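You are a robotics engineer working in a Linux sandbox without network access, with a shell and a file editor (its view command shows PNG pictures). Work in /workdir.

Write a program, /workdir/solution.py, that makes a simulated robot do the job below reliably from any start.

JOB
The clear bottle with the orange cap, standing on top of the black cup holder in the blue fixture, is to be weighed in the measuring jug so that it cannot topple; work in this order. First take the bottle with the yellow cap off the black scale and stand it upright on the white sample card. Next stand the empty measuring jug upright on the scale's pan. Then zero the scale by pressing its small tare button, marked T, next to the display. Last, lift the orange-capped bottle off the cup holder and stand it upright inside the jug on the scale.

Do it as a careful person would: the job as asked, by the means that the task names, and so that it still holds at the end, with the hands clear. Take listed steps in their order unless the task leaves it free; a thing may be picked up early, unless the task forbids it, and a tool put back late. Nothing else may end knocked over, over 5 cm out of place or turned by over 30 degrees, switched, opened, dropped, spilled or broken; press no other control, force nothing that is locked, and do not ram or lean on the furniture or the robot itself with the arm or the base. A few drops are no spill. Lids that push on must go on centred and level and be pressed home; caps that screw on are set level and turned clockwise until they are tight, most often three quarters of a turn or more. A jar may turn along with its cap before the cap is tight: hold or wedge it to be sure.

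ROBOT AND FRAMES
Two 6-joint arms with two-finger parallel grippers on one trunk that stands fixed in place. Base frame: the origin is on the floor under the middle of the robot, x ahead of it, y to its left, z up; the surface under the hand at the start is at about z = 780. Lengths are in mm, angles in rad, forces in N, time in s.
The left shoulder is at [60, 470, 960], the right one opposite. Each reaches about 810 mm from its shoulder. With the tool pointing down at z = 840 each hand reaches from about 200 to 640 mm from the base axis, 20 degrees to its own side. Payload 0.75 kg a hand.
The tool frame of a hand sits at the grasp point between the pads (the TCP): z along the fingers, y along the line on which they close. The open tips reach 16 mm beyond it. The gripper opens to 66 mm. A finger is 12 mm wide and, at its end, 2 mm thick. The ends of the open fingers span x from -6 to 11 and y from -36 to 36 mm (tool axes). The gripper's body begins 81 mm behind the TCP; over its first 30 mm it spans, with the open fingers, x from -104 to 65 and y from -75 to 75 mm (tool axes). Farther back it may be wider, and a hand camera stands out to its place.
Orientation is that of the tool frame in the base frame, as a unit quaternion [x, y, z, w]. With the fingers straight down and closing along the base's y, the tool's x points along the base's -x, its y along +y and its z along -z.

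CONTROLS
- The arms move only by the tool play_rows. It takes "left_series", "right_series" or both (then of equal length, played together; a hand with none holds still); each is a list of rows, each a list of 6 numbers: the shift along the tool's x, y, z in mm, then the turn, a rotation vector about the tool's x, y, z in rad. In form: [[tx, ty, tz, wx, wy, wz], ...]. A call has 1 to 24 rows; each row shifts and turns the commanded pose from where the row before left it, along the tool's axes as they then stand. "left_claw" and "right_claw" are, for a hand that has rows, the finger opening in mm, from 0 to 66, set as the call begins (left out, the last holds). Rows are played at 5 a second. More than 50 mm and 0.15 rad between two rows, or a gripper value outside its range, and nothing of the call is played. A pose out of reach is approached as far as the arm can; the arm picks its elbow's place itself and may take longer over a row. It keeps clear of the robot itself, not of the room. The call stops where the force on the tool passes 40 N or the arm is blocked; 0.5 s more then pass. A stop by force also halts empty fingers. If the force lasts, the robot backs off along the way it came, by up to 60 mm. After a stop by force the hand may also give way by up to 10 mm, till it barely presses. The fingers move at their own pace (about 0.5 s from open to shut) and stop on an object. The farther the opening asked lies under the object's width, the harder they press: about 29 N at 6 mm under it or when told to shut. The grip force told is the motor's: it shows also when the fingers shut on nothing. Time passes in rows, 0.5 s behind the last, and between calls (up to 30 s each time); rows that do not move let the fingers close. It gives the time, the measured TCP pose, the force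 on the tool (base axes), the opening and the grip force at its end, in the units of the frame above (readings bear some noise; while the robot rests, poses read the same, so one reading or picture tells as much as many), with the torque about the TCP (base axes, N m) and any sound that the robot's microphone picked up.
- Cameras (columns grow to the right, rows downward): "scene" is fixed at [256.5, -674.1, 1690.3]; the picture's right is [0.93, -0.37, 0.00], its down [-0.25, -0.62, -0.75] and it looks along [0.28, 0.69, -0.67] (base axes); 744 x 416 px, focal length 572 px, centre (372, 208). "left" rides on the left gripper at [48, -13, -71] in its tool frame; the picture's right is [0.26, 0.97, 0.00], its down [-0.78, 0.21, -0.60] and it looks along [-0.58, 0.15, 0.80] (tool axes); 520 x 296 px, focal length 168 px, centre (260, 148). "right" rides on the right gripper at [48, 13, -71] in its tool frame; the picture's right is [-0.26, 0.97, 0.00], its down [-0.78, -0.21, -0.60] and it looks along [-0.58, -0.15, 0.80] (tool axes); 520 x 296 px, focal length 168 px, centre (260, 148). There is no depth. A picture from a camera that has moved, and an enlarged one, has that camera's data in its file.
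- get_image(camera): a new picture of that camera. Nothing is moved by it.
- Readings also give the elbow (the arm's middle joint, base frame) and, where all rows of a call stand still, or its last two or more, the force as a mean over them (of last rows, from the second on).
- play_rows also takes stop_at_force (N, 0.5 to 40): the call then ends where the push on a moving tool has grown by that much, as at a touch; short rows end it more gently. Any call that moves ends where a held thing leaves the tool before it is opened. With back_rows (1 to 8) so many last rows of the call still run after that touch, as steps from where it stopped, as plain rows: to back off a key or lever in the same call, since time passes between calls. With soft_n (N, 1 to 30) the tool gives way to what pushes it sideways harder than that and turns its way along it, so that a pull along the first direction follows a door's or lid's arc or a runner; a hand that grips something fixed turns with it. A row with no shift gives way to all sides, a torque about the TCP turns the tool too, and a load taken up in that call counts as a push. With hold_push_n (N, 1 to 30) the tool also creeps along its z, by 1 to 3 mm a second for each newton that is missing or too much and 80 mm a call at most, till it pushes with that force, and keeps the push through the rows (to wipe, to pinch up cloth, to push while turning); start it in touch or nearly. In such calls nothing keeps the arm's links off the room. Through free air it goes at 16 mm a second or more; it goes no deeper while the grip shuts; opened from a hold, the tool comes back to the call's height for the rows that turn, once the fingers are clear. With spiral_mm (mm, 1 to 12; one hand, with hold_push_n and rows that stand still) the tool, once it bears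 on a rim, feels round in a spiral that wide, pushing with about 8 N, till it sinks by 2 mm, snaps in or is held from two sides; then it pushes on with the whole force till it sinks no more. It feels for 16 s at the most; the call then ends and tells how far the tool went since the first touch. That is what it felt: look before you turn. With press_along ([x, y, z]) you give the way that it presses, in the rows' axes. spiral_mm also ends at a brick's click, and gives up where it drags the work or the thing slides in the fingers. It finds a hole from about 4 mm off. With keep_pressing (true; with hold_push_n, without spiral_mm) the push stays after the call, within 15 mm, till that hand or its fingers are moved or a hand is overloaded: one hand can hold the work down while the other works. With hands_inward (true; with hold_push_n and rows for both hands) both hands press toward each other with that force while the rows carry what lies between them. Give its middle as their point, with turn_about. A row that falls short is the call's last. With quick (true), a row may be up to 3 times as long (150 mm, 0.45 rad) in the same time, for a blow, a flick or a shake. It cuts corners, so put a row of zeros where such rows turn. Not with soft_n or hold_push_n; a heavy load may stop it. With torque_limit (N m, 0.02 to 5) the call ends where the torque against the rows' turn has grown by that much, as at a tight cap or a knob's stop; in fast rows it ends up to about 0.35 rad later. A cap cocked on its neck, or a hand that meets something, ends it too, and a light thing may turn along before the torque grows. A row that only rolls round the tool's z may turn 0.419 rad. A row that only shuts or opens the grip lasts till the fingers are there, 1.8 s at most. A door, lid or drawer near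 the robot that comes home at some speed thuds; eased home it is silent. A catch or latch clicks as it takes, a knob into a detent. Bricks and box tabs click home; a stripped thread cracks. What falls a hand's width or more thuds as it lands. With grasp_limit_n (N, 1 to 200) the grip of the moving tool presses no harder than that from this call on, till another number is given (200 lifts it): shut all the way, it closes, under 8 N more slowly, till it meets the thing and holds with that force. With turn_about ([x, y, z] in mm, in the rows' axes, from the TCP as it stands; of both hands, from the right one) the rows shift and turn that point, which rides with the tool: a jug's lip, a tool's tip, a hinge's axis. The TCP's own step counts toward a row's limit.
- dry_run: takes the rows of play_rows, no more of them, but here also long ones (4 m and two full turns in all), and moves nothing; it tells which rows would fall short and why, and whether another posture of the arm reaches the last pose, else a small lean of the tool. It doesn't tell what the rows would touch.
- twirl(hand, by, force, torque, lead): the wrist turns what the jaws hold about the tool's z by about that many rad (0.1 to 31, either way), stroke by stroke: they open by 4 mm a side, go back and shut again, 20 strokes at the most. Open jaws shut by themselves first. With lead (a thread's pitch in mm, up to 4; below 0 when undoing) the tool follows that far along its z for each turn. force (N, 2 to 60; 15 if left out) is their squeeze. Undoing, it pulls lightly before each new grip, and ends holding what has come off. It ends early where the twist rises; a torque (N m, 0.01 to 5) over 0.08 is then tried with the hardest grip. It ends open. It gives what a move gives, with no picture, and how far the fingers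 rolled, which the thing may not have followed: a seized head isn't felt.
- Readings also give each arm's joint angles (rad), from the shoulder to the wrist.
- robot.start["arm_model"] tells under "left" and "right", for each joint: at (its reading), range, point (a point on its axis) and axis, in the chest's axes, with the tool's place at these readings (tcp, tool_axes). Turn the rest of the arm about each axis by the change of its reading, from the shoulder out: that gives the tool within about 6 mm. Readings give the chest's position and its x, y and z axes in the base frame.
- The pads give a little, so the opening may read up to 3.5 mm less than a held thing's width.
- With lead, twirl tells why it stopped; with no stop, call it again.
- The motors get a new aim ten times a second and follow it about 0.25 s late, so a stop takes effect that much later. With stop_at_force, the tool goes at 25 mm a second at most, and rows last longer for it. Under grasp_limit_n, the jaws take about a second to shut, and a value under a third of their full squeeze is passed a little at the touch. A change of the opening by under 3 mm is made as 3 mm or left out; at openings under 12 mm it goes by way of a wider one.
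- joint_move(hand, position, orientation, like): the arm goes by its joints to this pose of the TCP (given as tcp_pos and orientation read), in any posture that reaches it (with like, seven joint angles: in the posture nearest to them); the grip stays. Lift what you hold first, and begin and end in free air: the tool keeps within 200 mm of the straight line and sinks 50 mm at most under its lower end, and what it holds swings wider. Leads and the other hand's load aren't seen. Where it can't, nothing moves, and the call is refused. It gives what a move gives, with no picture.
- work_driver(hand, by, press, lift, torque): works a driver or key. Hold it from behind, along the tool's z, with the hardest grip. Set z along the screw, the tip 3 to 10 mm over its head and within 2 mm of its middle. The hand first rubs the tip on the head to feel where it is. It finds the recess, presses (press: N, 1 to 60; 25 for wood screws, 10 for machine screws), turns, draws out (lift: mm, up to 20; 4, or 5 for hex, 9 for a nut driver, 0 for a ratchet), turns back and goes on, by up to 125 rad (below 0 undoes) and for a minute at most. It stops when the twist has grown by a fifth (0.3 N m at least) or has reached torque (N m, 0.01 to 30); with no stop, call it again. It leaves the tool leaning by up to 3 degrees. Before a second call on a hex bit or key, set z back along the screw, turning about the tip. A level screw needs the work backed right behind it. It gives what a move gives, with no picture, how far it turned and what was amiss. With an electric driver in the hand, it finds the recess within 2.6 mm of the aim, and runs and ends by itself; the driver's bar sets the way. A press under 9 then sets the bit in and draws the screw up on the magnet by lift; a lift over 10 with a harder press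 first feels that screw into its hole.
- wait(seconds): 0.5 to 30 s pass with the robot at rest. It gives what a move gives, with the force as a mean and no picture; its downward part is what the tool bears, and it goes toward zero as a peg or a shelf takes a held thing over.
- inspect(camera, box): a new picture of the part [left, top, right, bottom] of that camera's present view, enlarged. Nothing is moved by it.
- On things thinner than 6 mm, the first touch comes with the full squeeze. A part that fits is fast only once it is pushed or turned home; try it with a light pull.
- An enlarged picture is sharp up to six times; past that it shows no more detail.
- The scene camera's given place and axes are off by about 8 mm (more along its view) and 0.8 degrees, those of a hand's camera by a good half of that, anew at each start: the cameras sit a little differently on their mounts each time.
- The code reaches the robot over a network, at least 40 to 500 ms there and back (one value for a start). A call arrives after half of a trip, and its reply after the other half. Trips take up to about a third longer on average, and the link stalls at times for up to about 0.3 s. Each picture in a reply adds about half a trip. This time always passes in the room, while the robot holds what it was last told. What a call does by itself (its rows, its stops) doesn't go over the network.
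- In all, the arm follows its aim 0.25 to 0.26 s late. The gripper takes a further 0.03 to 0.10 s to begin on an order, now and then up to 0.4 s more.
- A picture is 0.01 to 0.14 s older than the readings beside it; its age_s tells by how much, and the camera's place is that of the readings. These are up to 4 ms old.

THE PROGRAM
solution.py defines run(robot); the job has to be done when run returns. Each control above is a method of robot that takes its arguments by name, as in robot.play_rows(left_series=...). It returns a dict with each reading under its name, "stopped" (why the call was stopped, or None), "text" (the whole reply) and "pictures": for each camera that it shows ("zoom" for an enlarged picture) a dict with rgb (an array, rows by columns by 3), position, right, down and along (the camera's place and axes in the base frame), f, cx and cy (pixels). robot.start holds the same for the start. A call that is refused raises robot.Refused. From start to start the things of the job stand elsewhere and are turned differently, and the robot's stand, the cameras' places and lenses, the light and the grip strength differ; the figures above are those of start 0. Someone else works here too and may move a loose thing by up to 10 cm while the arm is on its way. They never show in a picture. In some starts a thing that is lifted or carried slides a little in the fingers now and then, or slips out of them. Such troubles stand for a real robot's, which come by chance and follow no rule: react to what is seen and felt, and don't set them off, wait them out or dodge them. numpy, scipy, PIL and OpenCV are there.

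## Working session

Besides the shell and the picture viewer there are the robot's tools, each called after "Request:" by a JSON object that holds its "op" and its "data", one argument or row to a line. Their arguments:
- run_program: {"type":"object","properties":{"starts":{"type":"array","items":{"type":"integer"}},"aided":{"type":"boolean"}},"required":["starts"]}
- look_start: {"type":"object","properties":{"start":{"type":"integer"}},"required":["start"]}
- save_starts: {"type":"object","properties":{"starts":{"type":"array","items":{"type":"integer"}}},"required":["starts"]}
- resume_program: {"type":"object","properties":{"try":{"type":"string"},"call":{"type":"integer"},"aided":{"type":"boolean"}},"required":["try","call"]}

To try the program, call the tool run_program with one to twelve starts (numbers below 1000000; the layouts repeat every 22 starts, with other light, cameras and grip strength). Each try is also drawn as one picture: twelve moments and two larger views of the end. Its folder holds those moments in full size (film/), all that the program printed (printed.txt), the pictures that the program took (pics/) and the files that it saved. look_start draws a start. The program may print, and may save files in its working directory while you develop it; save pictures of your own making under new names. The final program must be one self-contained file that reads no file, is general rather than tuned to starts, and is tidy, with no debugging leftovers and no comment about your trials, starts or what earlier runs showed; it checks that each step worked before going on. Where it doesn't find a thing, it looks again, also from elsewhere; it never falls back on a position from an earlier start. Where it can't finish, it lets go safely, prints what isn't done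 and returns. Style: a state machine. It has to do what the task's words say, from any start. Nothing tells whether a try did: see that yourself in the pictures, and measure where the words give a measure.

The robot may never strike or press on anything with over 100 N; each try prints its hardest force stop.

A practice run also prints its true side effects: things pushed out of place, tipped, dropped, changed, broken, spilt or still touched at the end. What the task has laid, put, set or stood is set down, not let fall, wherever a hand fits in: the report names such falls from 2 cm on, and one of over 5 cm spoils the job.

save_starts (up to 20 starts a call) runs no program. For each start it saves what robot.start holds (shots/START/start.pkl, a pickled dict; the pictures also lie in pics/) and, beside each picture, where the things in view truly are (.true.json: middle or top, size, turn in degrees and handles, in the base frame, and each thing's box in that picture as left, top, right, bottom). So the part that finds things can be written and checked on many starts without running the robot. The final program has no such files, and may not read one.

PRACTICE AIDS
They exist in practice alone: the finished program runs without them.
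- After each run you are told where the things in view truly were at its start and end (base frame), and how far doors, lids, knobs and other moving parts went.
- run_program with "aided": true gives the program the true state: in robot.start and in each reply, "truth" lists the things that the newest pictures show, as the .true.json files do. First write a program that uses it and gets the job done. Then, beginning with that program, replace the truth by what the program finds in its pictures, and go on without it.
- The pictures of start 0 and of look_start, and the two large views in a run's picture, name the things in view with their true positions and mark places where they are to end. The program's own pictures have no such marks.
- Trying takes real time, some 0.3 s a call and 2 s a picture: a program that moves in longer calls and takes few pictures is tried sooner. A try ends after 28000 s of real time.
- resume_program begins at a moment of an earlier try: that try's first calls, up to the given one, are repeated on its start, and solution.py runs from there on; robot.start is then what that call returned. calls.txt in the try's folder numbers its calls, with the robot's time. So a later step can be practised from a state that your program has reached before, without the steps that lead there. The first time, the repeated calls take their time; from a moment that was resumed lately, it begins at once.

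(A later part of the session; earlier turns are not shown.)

Request:
{"op": "run_program", "data": {
  "starts": [23,3,9,12,6,19],
  "aided": true
}}

```text
start 23: the program ran to its end; ended at 156 s after 116 calls; force stops 0; side effects: jug tipped; spare tipped; spare is still touched; spare/cap is still touched; picture: runs/005_start23/film.png
truly, at the start (base frame, mm): spare bottle with the yellow cap middle [398.0, -79.0, 893.0], turned -90.0 degrees; test card top [702.0, 154.0, 782.0], turned 50.0 degrees; measuring jug middle [404.0, 172.0, 852.0], turned -23.0 degrees; bench scale pan top [398.0, -79.0, 798.0], turned -90.0 degrees; bench scale tare button middle [294.0, -134.0, 799.0], slid to -0.0 (shut 0.0, open 2.0); plastic bottle middle [749.0, -339.0, 1111.0], turned -122.0 degrees; clamp lever middle [624.0, -345.0, 954.0], turned to 0.0 degrees (shut 0.0, open 75.0); bottle cap middle [650.0, 611.0, 1000.0], turned -60.0 degrees; front hold-down finger middle [696.0, -370.0, 1019.0], turned to 0.0 degrees (shut 0.0, open 80.0); bottle cap middle [398.0, -79.0, 983.0], turned -90.0 degrees; black star knob middle [669.0, -326.0, 960.0], turned to 0.0 degrees (shut 0.0, open 270.0); hex key middle [520.0, -560.0, 782.0], turned -70.0 degrees
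truly, at the end (base frame, mm): spare bottle with the yellow cap middle [216.0, 346.0, 1005.0], turned -31.0 degrees; test card top [702.0, 154.0, 782.0], turned 50.0 degrees; measuring jug middle [491.0, 272.0, 828.0], turned -5.0 degrees; bench scale pan top [398.0, -79.0, 798.0], turned -90.0 degrees; bench scale tare button middle [294.0, -134.0, 799.0], slid to -0.0 (shut 0.0, open 2.0); plastic bottle middle [749.0, -339.0, 1111.0], turned -122.0 degrees; jug top [470.0, 205.0, 830.0], turned -5.0 degrees; bottle cap middle [248.0, 425.0, 979.0], turned -31.0 degrees; clamp lever middle [624.0, -345.0, 954.0], turned to 0.0 degrees (shut 0.0, open 75.0); front hold-down finger middle [696.0, -370.0, 1019.0], turned to 0.0 degrees (shut 0.0, open 80.0); black star knob middle [669.0, -326.0, 960.0], turned to 0.0 degrees (shut 0.0, open 270.0); hex key middle [520.0, -560.0, 782.0], turned -70.0 degrees; bottle cap middle [650.0, 611.0, 1000.0], turned -60.0 degrees
truly, parts that move: bench scale tare button slides from 0 (shut) to 2 (open) mm: -0 at the start, -0 to -0 on the way, -0 at the end; clamp lever turns from 0 (shut) to 75 (open) degrees: 0 at the start, 0 to 0 on the way, 0 at the end; front hold-down finger turns from 0 (shut) to 80 (open) degrees: 0 at the start, 0 to 0 on the way, 0 at the end; black star knob turns from 0 (shut) to 270 (open) degrees: 0 at the start, 0 to 0 on the way, 0 at the end; front probe tip slides from 0 (shut) to 4 (open) mm: 3.2 at the start, 3.2 to 3.2 on the way, 3.2 at the end
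9]
left t 136.2 cmd [ 626.4  353.7 1223.2] err [-185.3  138.4 -318.5] rot [-46.9  33.1  23.2] F [-9.6, -2.1, 2.7] w 42.2 33.3 q [-0.279, -0.03, 0.0, 2.485, 1.838, 0.45, -1.368]
claw 0 42.2 33.1 err [-184.6  139.2 -319.1] [-9.91, -2.78, 2.83] None
left t 138.0 cmd [ 619.1  357.2 1224.8] err [-180.9  140.5 -323.2] rot [-47.   33.6  23.9] F [12.7, 1.7, -7.5] w 42.2 32.6 q [-0.298, -0.026, 0.0, 2.485, 1.806, 0.452, -1.342]
left t 139.5 cmd [ 582.9  346.6 1225.8] err [-166.9  141.7 -293.1] rot [-46.7  33.4  24.2] F [12.3, 3.9, -5.7] w 42.2 33.3 q [-0.138, -0.208, 0.0, 2.67, 2.73, 0.393, -1.792]
claw 0 42.2 32.6 err [-167.2  141.9 -293.4] [10.87, 3.8, -4.9] None
left t 141.2 cmd [ 584.   352.9 1226.8] err [-170.8  138.1 -295.1] rot [-46.6  32.9  24. ] F [6.7, -1.1, -0.3] w 42.2 32.3 q [-0.154, -0.208, 0.0, 2.684, 2.717, 0.417, -1.792]
left t 143.1 cmd [ 527.9  263.1 1189.9] err [-122.4  138.9 -193.5] rot [-46.9  32.7  24.1] F [-9.5, -2.6, -2.6] w 42.2 32.2 q [-0.204, -0.248, 0.0, 2.328, 1.107, 0.873, -0.349]
claw 0 42.2 32.7 err [-122.6  138.4 -193.7] [-9.62, -2.92, -2.11] None
left t 144.9 cmd [ 523.2  261.8 1186.1] err [-118.8  136.  -189.8] rot [-46.9  33.2  23.8] F [9.5, 3.2, -0.3] w 42.2 33.1 q [-0.194, -0.246, 0.0, 2.328, 1.105, 0.878, -0.34]
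left t 146.3 cmd [ 559.8  356.5 1199.6] err [-177.2  111.4 -267.6] rot [-46.9  32.6  23.5] F [-9.3, -5.6, -1.5] w 42.2 33.0 q [-0.435, 0.007, 0.0, 2.22, 0.857, 1.147, -0.168]
claw 0 42.2 32.7 err [-177.2  112.3 -268.1] [-9.22, -6.01, -0.99] None
left t 148.0 cmd [ 562.4  364.1 1197.2] err [-180.8  108.5 -269.9] rot [-46.7  32.6  23.4] F [0.9, 0.3, 4.7] w 42.2 33.1 q [-0.449, 0.021, 0.0, 2.22, 0.853, 1.147, -0.192]
left t 150.4 cmd [ 342.8  239.  1166.9] err [-70.7 107.8 -60.1] rot [-46.6  33.4  24.6] F [1.8, 0.3, -7.6] w 42.2 33.1 q [-0.143, -0.323, 0.0, 2.044, 0.902, 1.813, 0.103]
claw 0 42.2 32.7 err [-70.6 106.8 -59. ] [1.1, 0.56, -7.62] None
left t 152.2 cmd [ 331.6  238.7 1153.6] err [-71.3  96.7 -42.2] rot [-46.5  33.   24.1] F [9.9, 2.9, 3.3] w 42.2 32.9 q [-0.101, -0.37, 0.0, 2.066, 0.915, 1.796, 0.136]
left t 154.6 cmd [ 414.3  388.7 1155.5] err [-174.7   47.9 -175.3] rot [-46.9  33.2  23.3] F [5.8, 4.3, 3.4] w 42.2 33.1 q [-0.682, -0.965, 0.0, 2.742, 0.827, 1.241, 0.145]
claw 0 42.2 32.8 err [-175.    48.5 -176.3] [5.11, 3.99, 4.34] None
left t 156.3 cmd [ 412.5  380.4 1148.1] err [-172.    46.9 -166.2] rot [-47.   32.8  23.8] F [4.5, 6.3, 4.7] w 42.2 32.6 q [-0.572, -1.004, 0.0, 2.747, 0.812, 1.175, 0.253]

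start 3: the program ran to its end; ended at 164 s after 116 calls; force stops 0; side effects: spare tipped; spare is still touched; spare/cap is still touched; picture: runs/005_start3/film.png
truly, at the start (base frame, mm): spare bottle with the yellow cap middle [398.0, -160.0, 893.0], turned -90.0 degrees; test card top [653.0, 239.0, 782.0], turned 48.0 degrees; measuring jug middle [320.0, 103.0, 852.0], turned -20.0 degrees; bench scale pan top [398.0, -160.0, 798.0], turned -90.0 degrees; bench scale tare button middle [294.0, -215.0, 799.0], slid to -0.0 (shut 0.0, open 2.0); plastic bottle middle [779.0, -402.0, 1111.0], turned -66.0 degrees; bottle cap middle [398.0, -160.0, 983.0], turned -90.0 degrees; bottle cap middle [650.0, 530.0, 1000.0], turned -60.0 degrees; clamp lever middle [624.0, -395.0, 954.0], turned to 0.0 degrees (shut 0.0, open 75.0); front hold-down finger middle [696.0, -420.0, 1019.0], turned to 0.0 degrees (shut 0.0, open 80.0); black star knob middle [669.0, -376.0, 960.0], turned to 0.0 degrees (shut 0.0, open 270.0); tall bottle middle [650.0, 530.0, 893.0], turned -60.0 degrees
truly, at the end (base frame, mm): spare bottle with the yellow cap middle [581.0, -332.0, 1040.0], turned -98.0 degrees; test card top [653.0, 239.0, 782.0], turned 48.0 degrees; measuring jug middle [320.0, 103.0, 852.0], turned -20.0 degrees; bench scale pan top [398.0, -160.0, 798.0], turned -90.0 degrees; plastic bottle middle [779.0, -402.0, 1111.0], turned -66.0 degrees; bottle cap middle [620.0, -383.0, 1103.0], turned -98.0 degrees; front hold-down finger middle [696.0, -420.0, 1019.0], turned to 0.0 degrees (shut 0.0, open 80.0); clamp lever middle [624.0, -395.0, 954.0], turned to 0.0 degrees (shut 0.0, open 75.0); front probe tip middle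 [725.0, -354.0, 1004.0], slid to 3.4 (shut 0.0, open 4.0); black star knob middle [669.0, -376.0, 960.0], turned to 0.0 degrees (shut 0.0, open 270.0); brass thumb screw middle [636.0, -402.0, 921.0], turned to 0.0 degrees (shut 0.0, open 360.0); bottle cap middle [778.0, -402.0, 1201.0], turned -66.0 degrees; twin cup holder middle [815.0, -393.0, 969.0], turned -129.0 degrees; rear hold-down finger middle [900.0, -438.0, 1020.0], turned to -0.0 degrees (shut 0.0, open 80.0); bottle cap middle [650.0, 530.0, 1000.0], turned -60.0 degrees; hex key middle [520.0, -610.0, 782.0], turned -70.0 degrees
truly, parts that move: bench scale tare button slides from 0 (shut) to 2 (open) mm: -0 at the start, -0 to -0 on the way, -0 at the end; clamp lever turns from 0 (shut) to 75 (open) degrees: 0 at the start, 0 to 0 on the way, 0 at the end; front hold-down finger turns from 0 (shut) to 80 (open) degrees: 0 at the start, 0 to 0 on the way, 0 at the end; black star knob turns from 0 (shut) to 270 (open) degrees: 0 at the start, 0 to 0 on the way, 0 at the end; front probe tip slides from 0 (shut) to 4 (open) mm: 3.2 at the start, 3.2 to 3.4 on the way, 3.4 at the end; rear hold-down finger turns from 0 (shut) to 80 (open) degrees: -0 at the start, -0 to -0 on the way, -0 at the end; brass thumb screw turns from 0 (shut) to 360 (open) degrees: 0 at the start, 0 to 0 on the way, 0 at the end
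[ 276.6 -190.2 1159.4] err [ 313.8 -105.6   21.6] rot [ 57.4  11.  -19.1] F [2.8, 0.0, 6.5] w 40.3 33.2 q [0.291, 0.182, 0.0, 1.89, 3.053, 0.918, -2.276]
claw 0 40.3 32.3 err [ 313.6 -105.3   21.3] [1.07, -1.21, 4.2] None
right t 140.8 cmd [ 271.  -199.2 1160.2] err [314.2 -97.5   5.4] rot [ 57.4  12.  -19.6] F [10.1, 3.9, 2.2] w 40.3 32.9 q [0.295, 0.182, 0.0, 1.936, 3.061, 0.946, -2.276]
right t 143.7 cmd [ 396.9 -325.5 1209.3] err [ 255.4  -98.5 -152.5] rot [ 58.2  11.4 -19.2] F [-22.7, 6.7, -4.3] w 40.3 32.9 q [-0.213, 0.595, 0.0, 1.072, 1.11, 1.258, -0.086]
claw 0 40.3 33.0 err [ 255.6  -98.6 -152.5] [-23.59, 6.78, -5.36] None
right t 145.9 cmd [ 384.6 -320.5 1206.4] err [ 263.3 -100.5 -157.7] rot [ 58.4  12.8 -19.8] F [24.5, -7.3, 3.7] w 40.3 32.3 q [-0.209, 0.59, 0.0, 1.105, 1.112, 1.258, -0.086]
right t 148.2 cmd [ 357.6 -180.  1151.6] err [ 311.4 -150.   -37.4] rot [ 60.2  17.9 -32.5] F [9.6, -1.5, -0.4] w 40.3 33.4 q [-0.059, 0.927, 0.0, 0.283, 1.08, 1.518, -0.283]
claw 0 40.3 32.9 err [ 312.  -149.9  -37.8] [15.6, -1.91, -1.2] None
right t 150.3 cmd [ 363.  -183.7 1144.6] err [ 308.1 -142.9  -38.4] rot [ 60.   17.8 -32.4] F [11.4, -1.9, 0.1] w 40.3 33.1 q [-0.052, 0.916, 0.0, 0.332, 1.079, 1.497, -0.318]
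right t 151.9 cmd [ 266.7 -183.1 1216.1] err [ 320.7 -175.5  -24.1] rot [ 59.7  17.3 -31.3] F [17.6, -3.4, 5.7] w 40.3 32.3 q [-0.129, 0.267, 0.0, 1.264, 1.264, 1.213, -0.841]
claw 0 40.3 32.8 err [ 318.4 -175.7  -28. ] [-7.13, 1.14, -7.72] None
right t 154.0 cmd [ 252.7 -191.3 1216.4] err [ 321.3 -167.7  -24.9] rot [ 60.   17.7 -31.8] F [20.0, -2.8, 6.2] w 40.3 33.2 q [-0.134, 0.218, 0.0, 1.337, 1.274, 1.21, -0.857]
right t 157.0 cmd [ 430.8 -282.  1177.1] err [ 234.8 -123.6 -133.9] rot [ 60.9  15.7 -30.5] F [-29.7, 5.8, -1.4] w 40.3 33.1 q [-0.185, 0.871, 0.0, 0.599, 1.07, 1.534, 0.473]
claw 0 40.3 33.1 err [ 235.  -123.6 -134. ] [-30.05, 6.47, -1.32] None
right t 159.2 cmd [ 426.4 -287.  1179.8] err [ 237.4 -118.6 -137.1] rot [ 61.8  15.3 -29.8] F [36.8, -2.4, 15.0] w 40.3 33.9 q [-0.188, 0.848, 0.0, 0.654, 1.091, 1.517, 0.431]
right t 161.8 cmd [ 338.2 -227.2 1187.3] err [ 288.  -147.8  -84.9] rot [ 60.1  17.9 -33. ] F [17.4, -2.7, 0.0] w 40.3 32.9 q [-0.15, 0.665, 0.0, 0.798, 1.101, 1.541, -0.476]
claw 0 40.3 32.7 err [ 287.8 -147.7  -84.4] [13.61, -2.32, -1.67] None
right t 163.9 cmd [ 337.9 -241.4 1192.3] err [ 279.3 -139.2  -95.5] rot [ 60.1  17.9 -32.1] F [30.1, -4.7, 5.6] w 40.3 33.0 q [-0.162, 0.627, 0.0, 0.885, 1.105, 1.539, -0.536]

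start 9: the program ran to its end; ended at 176 s after 116 calls; force stops 0; side effects: spare/cap is still touched; picture: runs/005_start9/film.png
truly, at the start (base frame, mm): spare bottle with the yellow cap middle [398.0, 68.0, 893.0], turned -90.0 degrees; test card top [723.0, 382.0, 782.0], turned -178.0 degrees; measuring jug middle [346.0, 359.0, 852.0], turned 170.0 degrees; bench scale pan top [398.0, 68.0, 798.0], turned -90.0 degrees; bench scale tare button middle [294.0, 13.0, 799.0], slid to -0.0 (shut 0.0, open 2.0); plastic bottle middle [761.0, -282.0, 1111.0], turned 18.0 degrees; bottle cap middle [398.0, 68.0, 983.0], turned -90.0 degrees; hex key middle [520.0, -460.0, 782.0], turned -70.0 degrees; clamp lever middle [624.0, -245.0, 954.0], turned to 0.0 degrees (shut 0.0, open 75.0)
truly, at the end (base frame, mm): spare bottle with the yellow cap middle [389.0, 326.0, 1079.0], turned -29.0 degrees; test card top [723.0, 382.0, 782.0], turned -178.0 degrees; measuring jug middle [346.0, 359.0, 852.0], turned 170.0 degrees; bench scale pan top [398.0, 68.0, 798.0], turned -90.0 degrees; bench scale tare button middle [294.0, 13.0, 799.0], slid to -0.0 (shut 0.0, open 2.0); plastic bottle middle [761.0, -282.0, 1111.0], turned 18.0 degrees; bottle cap middle [378.0, 352.0, 1164.0], turned -29.0 degrees; hex key middle [520.0, -460.0, 782.0], turned -70.0 degrees; clamp lever middle [624.0, -245.0, 954.0], turned to 0.0 degrees (shut 0.0, open 75.0)
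truly, parts that move: bench scale tare button slides from 0 (shut) to 2 (open) mm: -0 at the start, -0 to -0 on the way, -0 at the end; clamp lever turns from 0 (shut) to 75 (open) degrees: 0 at the start, 0 to 0 on the way, 0 at the end; black star knob turns from 0 (shut) to 270 (open) degrees: 0 at the start, 0 to 0 on the way, 0 at the end; brass thumb screw turns from 0 (shut) to 360 (open) degrees: 0 at the start, 0 to 0 on the way, 0 at the end; front probe tip slides from 0 (shut) to 4 (open) mm: 3.2 at the start, 3.2 to 3.2 on the way, 3.2 at the end; front hold-down finger turns from 0 (shut) to 80 (open) degrees: 0 at the start, 0 to 0 on the way, 0 at the end
1.5, 7.7] w 33.0 33.1 q [1.037, -0.401, 0.0, 1.918, -0.017, 0.71, 0.086]
left t 152.8 cmd [ 626.4  353.7 1223.2] err [ -7.7 -31.2 -12.6] rot [ 3.3  5.  -1.4] F [-17.1, 5.1, -10.3] w 33.0 32.8 q [0.279, 0.117, 0.0, 1.346, -0.129, 0.487, -0.073]
claw 0 33.0 32.4 err [ -7.3 -30.9 -12.5] [-16.12, 5.54, -10.63] None
left t 154.8 cmd [ 619.1  357.2 1224.8] err [ -0.1 -33.8 -16.7] rot [ 3.4  5.4 -1.3] F [13.9, -5.9, 5.7] w 33.0 32.9 q [0.278, 0.117, 0.0, 1.349, -0.131, 0.487, -0.072]
left t 156.7 cmd [ 582.9  346.6 1225.8] err [  1.9 -29.9 -18.9] rot [ 3.3  6.1 -0.7] F [13.5, -7.8, 0.8] w 33.0 33.0 q [0.309, -0.03, 0.0, 1.693, -0.965, 0.082, 1.093]
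claw 0 33.0 32.9 err [  1.7 -30.  -18.8] [12.81, -6.17, 0.52] None
left t 159.0 cmd [ 584.   352.9 1226.8] err [  1.5 -32.6 -19. ] rot [ 3.6  5.7 -0.9] F [14.0, -8.5, 1.0] w 33.0 32.5 q [0.297, -0.033, 0.0, 1.695, -0.881, 0.068, 1.0]
left t 161.2 cmd [ 527.9  263.1 1189.9] err [-11.3 -24.9  -8.8] rot [ 3.4  4.5 -0.9] F [-13.5, 8.3, -13.0] w 33.0 32.9 q [0.492, 0.063, 0.0, 1.285, -0.068, 1.009, 0.138]
claw 0 33.0 32.7 err [-12.  -26.   -8.8] [-14.07, 8.65, -13.07] None
left t 163.4 cmd [ 523.2  261.8 1186.1] err [ -8.6 -27.9  -8.3] rot [ 3.5  4.8 -1. ] F [8.5, -3.0, 9.8] w 33.0 32.8 q [0.504, 0.065, 0.0, 1.292, -0.077, 1.007, 0.15]
left t 164.9 cmd [ 559.8  356.5 1199.6] err [ -8.6 -27.8  -5.4] rot [ 3.2  4.4 -1.4] F [-21.2, 7.1, -18.2] w 33.0 32.7 q [0.304, 0.29, 0.0, 0.813, -0.058, 1.51, 0.281]
claw 0 33.0 32.9 err [ -8.3 -27.4  -5.2] [-22.0, 5.97, -19.43] None
left t 167.0 cmd [ 562.4  364.1 1197.2] err [ -7.7 -28.1  -3.3] rot [ 3.   4.4 -1.1] F [3.4, -1.8, 7.6] w 33.0 33.2 q [0.284, 0.295, 0.0, 0.805, -0.049, 1.511, 0.271]
left t 169.5 cmd [ 342.8  239.  1166.9] err [ -3.7 -25.2  -0.8] rot [ 4.3  4.7 -0.9] F [12.3, -12.1, 10.2] w 33.0 33.2 q [0.745, 0.152, 0.0, 1.014, -0.005, 1.983, 0.401]
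claw 0 33.0 32.7 err [ -4.4 -25.5  -1.1] [12.72, -11.16, 9.3] None
left t 171.5 cmd [ 331.6  238.7 1153.6] err [ -6.5 -24.3   1. ] rot [ 4.6  5.1 -0.9] F [14.0, -11.8, 13.3] w 33.0 32.9 q [0.77, 0.099, 0.0, 1.126, -0.005, 1.932, 0.426]
left t 174.2 cmd [ 414.3  388.7 1155.5] err [ -8.5 -24.9   7. ] rot [ 3.4  5.3 -1.3] F [10.6, -3.6, 8.5] w 33.0 32.6 q [0.356, -0.511, 0.0, 1.976, -0.154, 0.764, 0.565]
claw 0 33.0 33.2 err [ -8.1 -24.2   6.9] [9.71, -2.75, 8.6] None
left t 176.3 cmd [ 412.5  380.4 1148.1] err [ -8.9 -23.8   7.1] rot [ 3.4  5.1 -1. ] F [8.6, -3.0, 8.5] w 33.0 32.8 q [0.398, -0.513, 0.0, 2.002, -0.215, 0.745, 0.642]

start 12: the program ran to its end; ended at 149 s after 116 calls; force stops 0; side effects: spare tipped; spare is still touched; spare/cap is still touched; picture: runs/005_start12/film.png
truly, at the start (base frame, mm): spare bottle with the yellow cap middle [398.0, -153.0, 893.0], turned -90.0 degrees; test card top [639.0, 126.0, 782.0], turned -12.0 degrees; measuring jug middle [389.0, 104.0, 852.0], turned 38.0 degrees; bench scale pan top [398.0, -153.0, 798.0], turned -90.0 degrees; bench scale tare button middle [294.0, -208.0, 799.0], slid to -0.0 (shut 0.0, open 2.0); plastic bottle middle [762.0, -393.0, 1111.0], turned 82.0 degrees; bottle cap middle [398.0, -153.0, 983.0], turned -90.0 degrees; bottle cap middle [650.0, 537.0, 1000.0], turned -60.0 degrees; bench scale middle [380.0, -153.0, 789.0], turned -90.0 degrees
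truly, at the end (base frame, mm): spare bottle with the yellow cap middle [563.0, -303.0, 1024.0], turned -90.0 degrees; test card top [639.0, 126.0, 782.0], turned -12.0 degrees; measuring jug middle [389.0, 104.0, 852.0], turned 38.0 degrees; bench scale pan top [398.0, -153.0, 798.0], turned -90.0 degrees; bench scale tare button middle [294.0, -208.0, 799.0], slid to -0.0 (shut 0.0, open 2.0); plastic bottle middle [762.0, -393.0, 1111.0], turned 82.0 degrees; bottle cap middle [612.0, -351.0, 1082.0], turned -90.0 degrees; front hold-down finger middle [696.0, -420.0, 1019.0], turned to 0.0 degrees (shut 0.0, open 80.0); front finger sleeve middle [665.0, -407.0, 979.0], slid to 0.1 (shut 0.0, open 1.0); clamp lever middle [624.0, -395.0, 954.0], turned to 0.0 degrees (shut 0.0, open 75.0); black star knob middle [669.0, -377.0, 960.0], turned to 0.0 degrees (shut 0.0, open 270.0); brass thumb screw middle [636.0, -403.0, 921.0], turned to 0.0 degrees (shut 0.0, open 360.0); bottle cap middle [762.0, -393.0, 1201.0], turned 82.0 degrees; twin cup holder middle [815.0, -393.0, 969.0], turned -129.0 degrees; rear hold-down finger middle [900.0, -438.0, 1020.0], turned to -0.0 degrees (shut 0.0, open 80.0); bottle cap middle [650.0, 537.0, 1000.0], turned -60.0 degrees
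truly, parts that move: bench scale tare button slides from 0 (shut) to 2 (open) mm: -0 at the start, -0 to -0 on the way, -0 at the end; clamp lever turns from 0 (shut) to 75 (open) degrees: 0 at the start, 0 to 0 on the way, 0 at the end; black star knob turns from 0 (shut) to 270 (open) degrees: 0 at the start, 0 to 0 on the way, 0 at the end; brass thumb screw turns from 0 (shut) to 360 (open) degrees: 0 at the start, 0 to 0 on the way, 0 at the end; front hold-down finger turns from 0 (shut) to 80 (open) degrees: 0 at the start, 0 to 0 on the way, 0 at the end; front probe tip slides from 0 (shut) to 4 (open) mm: 3.2 at the start, 3.2 to 3.2 on the way, 3.2 at the end; rear hold-down finger turns from 0 (shut) to 80 (open) degrees: -0 at the start, -0 to -0 on the way, -0 at the end; front finger sleeve slides from 0 (shut) to 1 (open) mm: 0.1 at the start, 0.1 to 0.1 on the way, 0.1 at the end
t t 126.5 cmd [ 276.6 -190.2 1159.4] err [301.5 -83.9   1.7] rot [ 57.1  16.7 -18.3] F [3.4, -0.4, 6.9] w 39.8 32.7 q [0.337, 0.166, 0.0, 1.941, 3.056, 0.887, -2.238]
claw 0 39.8 32.3 err [301.9 -83.8   0.2] [0.25, -1.04, 6.34] None
right t 128.3 cmd [ 271.  -199.2 1160.2] err [302.  -76.5 -14.3] rot [ 56.8  17.6 -18.8] F [9.7, 3.6, 2.0] w 39.8 32.5 q [0.339, 0.169, 0.0, 1.983, 3.056, 0.913, -2.239]
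right t 131.2 cmd [ 396.9 -325.5 1209.3] err [ 241.8  -72.4 -178.5] rot [ 57.1  17.  -18.6] F [-21.8, 4.6, -3.9] w 39.8 31.8 q [-0.171, 0.597, 0.0, 1.133, 1.093, 1.274, -0.08]
claw 0 39.8 31.6 err [ 242.2  -72.7 -178.7] [-23.85, 5.26, -3.92] None
right t 133.0 cmd [ 384.6 -320.5 1206.4] err [ 248.9  -75.1 -189. ] rot [ 57.   18.9 -19.4] F [25.8, -5.8, 0.3] w 39.8 32.0 q [-0.168, 0.6, 0.0, 1.166, 1.089, 1.276, -0.08]
right t 135.1 cmd [ 357.6 -180.  1151.6] err [ 295.  -112.7  -36.5] rot [ 58.6  19.8 -26.6] F [-14.1, -0.4, -2.4] w 39.8 32.0 q [0.0, 0.929, 0.0, 0.274, 1.089, 1.553, -0.312]
claw 0 39.8 32.2 err [ 294.8 -112.5  -37.7] [1.73, -0.42, 3.42] None
right t 137.1 cmd [ 363.  -183.7 1144.6] err [ 293.9 -105.2  -53.9] rot [ 58.   20.9 -27. ] F [22.2, -0.7, 4.5] w 39.8 32.6 q [0.009, 0.92, 0.0, 0.372, 1.086, 1.52, -0.374]
right t 138.6 cmd [ 266.7 -183.1 1216.1] err [ 316.2 -146.5  -45.4] rot [ 57.5  21.9 -26.9] F [21.5, -1.8, 6.3] w 39.8 32.4 q [-0.08, 0.316, 0.0, 1.248, 1.26, 1.267, -0.862]
claw 0 39.8 32.4 err [ 315.8 -146.7  -45.9] [23.33, -1.98, 5.57] None
right t 140.4 cmd [ 252.7 -191.3 1216.4] err [ 314.1 -139.6  -43.8] rot [ 57.8  21.4 -26.9] F [20.7, -2.7, 6.2] w 39.8 32.0 q [-0.086, 0.255, 0.0, 1.335, 1.272, 1.26, -0.892]
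right t 143.3 cmd [ 430.8 -282.  1177.1] err [ 230.2  -87.7 -150.9] rot [ 59.   19.6 -25.9] F [-31.2, 3.9, 0.3] w 39.8 31.5 q [-0.126, 0.944, 0.0, 0.51, 1.065, 1.588, 0.482]
claw 0 39.8 31.6 err [ 230.5  -87.8 -150.9] [-32.48, 4.72, 0.43] None
right t 145.1 cmd [ 426.4 -287.  1179.8] err [ 232.5  -83.2 -153.2] rot [ 59.8  18.4 -24.3] F [36.3, -1.7, 16.3] w 39.6 31.7 q [-0.129, 0.913, 0.0, 0.578, 1.079, 1.567, 0.417]
right t 147.6 cmd [ 338.2 -227.2 1187.3] err [ 281.5 -113.7 -103.4] rot [ 58.   22.  -28.1] F [24.0, -1.3, 1.4] w 39.8 32.5 q [-0.087, 0.716, 0.0, 0.761, 1.094, 1.587, -0.494]
claw 0 39.8 31.9 err [ 281.3 -113.5 -103.1] [23.56, -2.04, 0.88] None
right t 149.4 cmd [ 337.9 -241.4 1192.3] err [ 272.7 -107.1 -113.7] rot [ 57.8  22.  -27.4] F [32.9, -4.1, 5.2] w 39.8 32.2 q [-0.103, 0.675, 0.0, 0.85, 1.094, 1.585, -0.553]

start 6: the program ran to its end; ended at 154 s after 116 calls; force stops 0; side effects: spare tipped; spare is still touched; spare/cap is still touched; picture: runs/005_start6/film.png
truly, at the start (base frame, mm): spare bottle with the yellow cap middle [398.0, 42.0, 893.0], turned -90.0 degrees; test card top [604.0, 304.0, 782.0], turned -1.0 degrees; measuring jug middle [331.0, 248.0, 852.0], turned 16.0 degrees; bench scale pan top [398.0, 42.0, 798.0], turned -90.0 degrees; bench scale tare button middle [294.0, -13.0, 799.0], slid to -0.0 (shut 0.0, open 2.0); plastic bottle middle [755.0, -318.0, 1111.0], turned -102.0 degrees; jug top [317.0, 244.0, 784.0], turned 16.0 degrees; bottle cap middle [398.0, 42.0, 983.0], turned -90.0 degrees; clamp lever middle [624.0, -295.0, 954.0], turned to 0.0 degrees (shut 0.0, open 75.0); hex key middle [520.0, -510.0, 782.0], turned -70.0 degrees; front hold-down finger middle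 [696.0, -320.0, 1019.0], turned to 0.0 degrees (shut 0.0, open 80.0)
truly, at the end (base frame, mm): spare bottle with the yellow cap middle [557.0, 593.0, 958.0], turned -7.0 degrees; test card top [604.0, 304.0, 782.0], turned -1.0 degrees; measuring jug middle [331.0, 248.0, 852.0], turned 16.0 degrees; bench scale pan top [398.0, 42.0, 798.0], turned -90.0 degrees; bench scale tare button middle [294.0, -13.0, 799.0], slid to -0.0 (shut 0.0, open 2.0); plastic bottle middle [755.0, -318.0, 1111.0], turned -102.0 degrees; jug top [317.0, 244.0, 784.0], turned 16.0 degrees; bottle cap middle [490.0, 566.0, 1010.0], turned -7.0 degrees; bottle cap middle [650.0, 732.0, 1000.0], turned -60.0 degrees; tall bottle middle [650.0, 732.0, 893.0], turned -60.0 degrees; rubber stamp middle [700.0, 592.0, 819.0], turned -90.0 degrees; sample bottle two middle [610.0, 852.0, 875.0], turned -98.0 degrees; test card middle [604.0, 304.0, 781.0], turned 3.0 degrees; clamp lever middle [624.0, -295.0, 954.0], turned to 0.0 degrees (shut 0.0, open 75.0); hex key middle [520.0, -510.0, 782.0], turned -70.0 degrees; sample bottle one middle [610.0, 962.0, 875.0], turned -80.0 degrees
truly, parts that move: bench scale tare button slides from 0 (shut) to 2 (open) mm: -0 at the start, -0 to -0 on the way, -0 at the end; clamp lever turns from 0 (shut) to 75 (open) degrees: 0 at the start, 0 to 0 on the way, 0 at the end; front hold-down finger turns from 0 (shut) to 80 (open) degrees: 0 at the start, 0 to 0 on the way, 0 at the end; front probe tip slides from 0 (shut) to 4 (open) mm: 3.2 at the start, 3.2 to 3.2 on the way, 3.2 at the end; height gauge slide slides from 0 (shut) to 190 (open) mm: 0 at the start, 0 to 0 on the way, 0 at the end
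 -3.06, 1.625, 2.74]
left t 134.8 cmd [ 626.4  353.7 1223.2] err [-147.6  296.5  -13.9] rot [ -4.  -76.1  36.9] F [11.4, 2.7, -8.4] w 39.6 22.6 q [-0.307, 0.227, 0.0, 2.056, -2.909, 1.73, 3.056]
claw 0 39.6 23.4 err [-147.7  296.5  -13.9] [11.41, 2.71, -7.54] None
left t 136.6 cmd [ 619.1  357.2 1224.8] err [-144.1  292.3  -19.3] rot [ -4.  -76.2  37. ] F [12.8, 4.3, -2.7] w 39.6 23.3 q [-0.307, 0.225, 0.0, 2.073, -2.908, 1.749, 3.06]
left t 137.4 cmd [ 582.9  346.6 1225.8] err [-109.2  301.8  -19.8] rot [ 10.2 -59.2  48. ] F [6.8, 4.0, -1.9] w 39.6 22.8 q [-0.305, 0.225, 0.0, 2.077, -2.906, 1.758, 3.06]
claw 0 39.6 23.1 err [-109.2  301.6  -19.9] [7.48, 3.41, -2.03] None
left t 139.2 cmd [ 584.   352.9 1226.8] err [-111.5  297.7  -22.9] rot [ 10.2 -58.9  48.3] F [13.4, 4.7, -4.4] w 39.6 22.5 q [-0.311, 0.225, 0.0, 2.082, -2.906, 1.758, 3.06]
left t 141.0 cmd [ 527.9  263.1 1189.9] err [ 11.4 317.4 -35. ] rot [ 10.8 -58.8  47.3] F [0.1, 1.1, -9.8] w 39.6 23.1 q [-0.052, 0.017, 0.0, 2.14, -2.609, 1.007, 2.627]
claw 0 39.6 23.0 err [ 11.8 316.9 -35.1] [0.55, 0.96, -11.19] None
left t 142.8 cmd [ 523.2  261.8 1186.1] err [ 16.  315.5 -28.6] rot [ 10.4 -59.2  47.5] F [-7.0, 2.3, -2.6] w 39.6 22.8 q [-0.042, 0.017, 0.0, 2.135, -2.602, 1.012, 2.625]
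left t 144.2 cmd [ 559.8  356.5 1199.6] err [-80.6 296.  -31.8] rot [ 10.7 -59.8  47.5] F [14.6, 2.5, 0.1] w 39.6 23.1 q [-0.222, -0.225, 0.0, 2.18, -2.33, 0.63, 2.7]
claw 0 39.6 22.5 err [-80.8 296.2 -32.7] [14.29, 2.05, -1.13] None
left t 146.0 cmd [ 562.4  364.1 1197.2] err [-86.2 297.  -30.9] rot [ 10.2 -59.3  47.9] F [14.4, 2.5, -1.0] w 39.6 23.1 q [-0.255, -0.229, 0.0, 2.182, -2.356, 0.6, 2.73]
left t 148.4 cmd [ 342.8  239.  1166.9] err [ 181.8  238.  -156.4] rot [ 10.4 -60.5  47.9] F [-12.1, 5.1, -1.4] w 39.6 22.9 q [0.288, 0.051, 0.0, 2.089, -1.504, 0.771, 1.939]
claw 0 39.6 22.6 err [ 182.2  237.3 -157.2] [-12.07, 5.49, -1.21] None
left t 150.3 cmd [ 331.6  238.7 1153.6] err [ 198.6  237.4 -158.2] rot [ 10.7 -60.2  48. ] F [-12.3, 1.6, 0.4] w 39.6 22.7 q [0.286, 0.096, 0.0, 2.086, -1.543, 0.77, 1.991]
left t 152.1 cmd [ 414.3  388.7 1155.5] err [  72.1  175.  -138.3] rot [ 15.7 -36.4  43.1] F [3.6, -1.5, 7.0] w 39.8 22.9 q [0.065, 0.145, 0.0, 2.435, -2.449, 1.244, 3.06]
claw 0 39.8 22.6 err [  71.8  175.  -138.7] [3.3, -1.02, 6.27] None
left t 153.9 cmd [ 412.5  380.4 1148.1] err [  78.3  181.2 -141. ] rot [ 16.4 -35.6  42.8] F [-11.1, 2.0, 5.8] w 39.8 23.1 q [0.07, 0.183, 0.0, 2.424, -2.447, 1.257, 3.061]

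start 19: the program ran to its end; ended at 149 s after 116 calls; force stops 0; side effects: spare/cap is still touched; picture: runs/005_start19/film.png
truly, at the start (base frame, mm): spare bottle with the yellow cap middle [398.0, -244.0, 893.0], turned -90.0 degrees; test card top [554.0, 42.0, 782.0], turned -27.0 degrees; measuring jug middle [357.0, 30.0, 852.0], turned 140.0 degrees; bench scale pan top [398.0, -244.0, 798.0], turned -90.0 degrees; bench scale tare button middle [294.0, -299.0, 799.0], slid to -0.0 (shut 0.0, open 2.0); plastic bottle middle [761.0, -350.0, 1111.0], turned 144.0 degrees; bottle cap middle [398.0, -244.0, 983.0], turned -90.0 degrees; bottle cap middle [650.0, 446.0, 1000.0], turned -60.0 degrees; clamp lever middle [624.0, -295.0, 954.0], turned to 0.0 degrees (shut 0.0, open 75.0); sample bottle two middle [610.0, 566.0, 875.0], turned -98.0 degrees; bench scale middle [380.0, -244.0, 789.0], turned -90.0 degrees; tall bottle middle [650.0, 446.0, 893.0], turned -60.0 degrees
truly, at the end (base frame, mm): spare bottle with the yellow cap middle [551.0, -353.0, 1102.0], turned -69.0 degrees; test card top [554.0, 42.0, 782.0], turned -27.0 degrees; measuring jug middle [357.0, 30.0, 852.0], turned 140.0 degrees; bench scale pan top [398.0, -244.0, 798.0], turned -90.0 degrees; plastic bottle middle [761.0, -350.0, 1111.0], turned 144.0 degrees; bottle cap middle [514.0, -350.0, 1183.0], turned -69.0 degrees; front hold-down finger middle [696.0, -320.0, 1019.0], turned to 0.0 degrees (shut 0.0, open 80.0); bottle cap middle [761.0, -350.0, 1201.0], turned 144.0 degrees; clamp lever middle [624.0, -295.0, 954.0], turned to 0.0 degrees (shut 0.0, open 75.0); black star knob middle [669.0, -277.0, 960.0], turned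 to 0.0 degrees (shut 0.0, open 270.0); front probe tip middle [725.0, -254.0, 1004.0], slid to 3.3 (shut 0.0, open 4.0); twin cup holder middle [815.0, -293.0, 969.0], turned -129.0 degrees; bottle cap middle [650.0, 446.0, 1000.0], turned -60.0 degrees; left probe tip middle [814.0, -171.0, 1008.0], slid to 3.0 (shut 0.0, open 4.0); rear hold-down finger middle [900.0, -338.0, 1020.0], turned to -0.0 degrees (shut 0.0, open 80.0); bench scale middle [380.0, -244.0, 789.0], turned -90.0 degrees
truly, parts that move: bench scale tare button slides from 0 (shut) to 2 (open) mm: -0 at the start, -0 to -0 on the way, -0 at the end; clamp lever turns from 0 (shut) to 75 (open) degrees: 0 at the start, 0 to 0 on the way, 0 at the end; black star knob turns from 0 (shut) to 270 (open) degrees: 0 at the start, 0 to 0 on the way, 0 at the end; front hold-down finger turns from 0 (shut) to 80 (open) degrees: 0 at the start, 0 to 0 on the way, 0 at the end; front probe tip slides from 0 (shut) to 4 (open) mm: 3.3 at the start, 3.3 to 3.3 on the way, 3.3 at the end; left probe tip slides from 0 (shut) to 4 (open) mm: 3 at the start, 3 to 3 on the way, 3 at the end; rear hold-down finger turns from 0 (shut) to 80 (open) degrees: -0 at the start, -0 to -0 on the way, -0 at the end
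59.4] err [190.3 -97.5 -17.8] rot [ 31.3 -40.8   0.9] F [-12.8, -1.7, 4.6] w 39.9 32.9 q [0.18, 0.309, 0.0, 2.128, -0.585, -1.822, 0.098]
claw 0 39.9 33.0 err [190.4 -97.2 -17.6] [-12.64, -2.48, 4.4] None
right t 128.0 cmd [ 271.  -199.2 1160.2] err [195.6 -87.7 -18.3] rot [ 31.3 -41.    1.3] F [-7.1, -0.9, 2.8] w 39.9 33.1 q [0.18, 0.311, 0.0, 2.126, -0.588, -1.824, 0.098]
right t 130.8 cmd [ 396.9 -325.5 1209.3] err [ 158.4 -114.6  -18.9] rot [ 31.9 -41.2   0.9] F [-15.1, 4.0, -7.3] w 39.9 32.5 q [-0.218, -0.068, 0.0, 1.744, -1.765, -0.773, 1.983]
claw 0 39.9 33.0 err [ 158.5 -115.3  -19.1] [-14.76, 3.99, -7.09] None
right t 132.8 cmd [ 384.6 -320.5 1206.4] err [ 169.3 -116.8  -31.7] rot [ 31.5 -40.2   0.6] F [13.1, -4.6, 1.1] w 39.9 32.9 q [-0.209, -0.066, 0.0, 1.784, -1.752, -0.757, 1.955]
right t 135.0 cmd [ 357.6 -180.  1151.6] err [ 173.7 -104.1   43.7] rot [ 31.5 -40.7   0.8] F [-14.6, -3.5, -8.1] w 39.9 33.1 q [0.204, -0.066, 0.0, 1.59, -2.375, -0.674, 1.756]
claw 0 39.9 32.8 err [ 174.4 -103.4   43.4] [-15.21, -4.19, -8.66] None
right t 136.8 cmd [ 363.  -183.7 1144.6] err [176.8 -97.9  47.8] rot [ 31.1 -40.7   1.3] F [-15.6, -1.6, -8.9] w 39.9 33.3 q [0.206, -0.037, 0.0, 1.564, -2.377, -0.674, 1.747]
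right t 138.2 cmd [ 266.7 -183.1 1216.1] err [ 165.4 -116.6  -41.4] rot [ 30.6 -40.4   1. ] F [13.0, 3.5, 3.7] w 39.9 33.6 q [0.122, -0.387, 0.0, 2.114, -1.693, -0.675, 0.888]
claw 0 39.9 32.9 err [ 164.1 -117.2  -42.4] [14.51, 4.56, 4.25] None
right t 140.1 cmd [ 252.7 -191.3 1216.4] err [ 168.8 -114.1  -53.5] rot [ 30.8 -40.4   0.9] F [12.9, 3.3, 4.1] w 39.9 32.8 q [0.103, -0.419, 0.0, 2.182, -1.646, -0.689, 0.827]
right t 142.9 cmd [ 430.8 -282.  1177.1] err [ 160.8 -111.3   34.4] rot [ 31.4 -40.8   1. ] F [-16.7, 2.6, -12.2] w 39.9 33.5 q [-0.072, 0.106, 0.0, 1.302, -2.339, -0.918, 2.752]
claw 0 39.9 32.8 err [ 161.9 -111.8   34.4] [-18.72, 2.39, -12.09] None
right t 144.7 cmd [ 426.4 -287.  1179.8] err [ 166.5 -112.1   27.6] rot [ 31.3 -40.8   0.8] F [8.7, -0.1, 8.6] w 39.9 33.2 q [-0.084, 0.112, 0.0, 1.307, -2.327, -0.922, 2.735]
right t 147.2 cmd [ 338.2 -227.2 1187.3] err [ 175.8 -110.   -10.1] rot [ 31.4 -39.4   0.7] F [17.8, 0.0, 6.4] w 39.9 33.1 q [0.066, -0.131, 0.0, 1.674, -2.347, -0.798, 1.737]
claw 0 39.9 32.8 err [ 175.5 -109.8  -10.1] [17.06, 0.24, 6.78] None
right t 149.0 cmd [ 337.9 -241.4 1192.3] err [ 176.4 -109.4  -17.9] rot [ 31.1 -39.8   0.8] F [16.5, 2.4, 5.6] w 39.9 33.3 q [0.028, -0.134, 0.0, 1.688, -2.316, -0.815, 1.684]
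```

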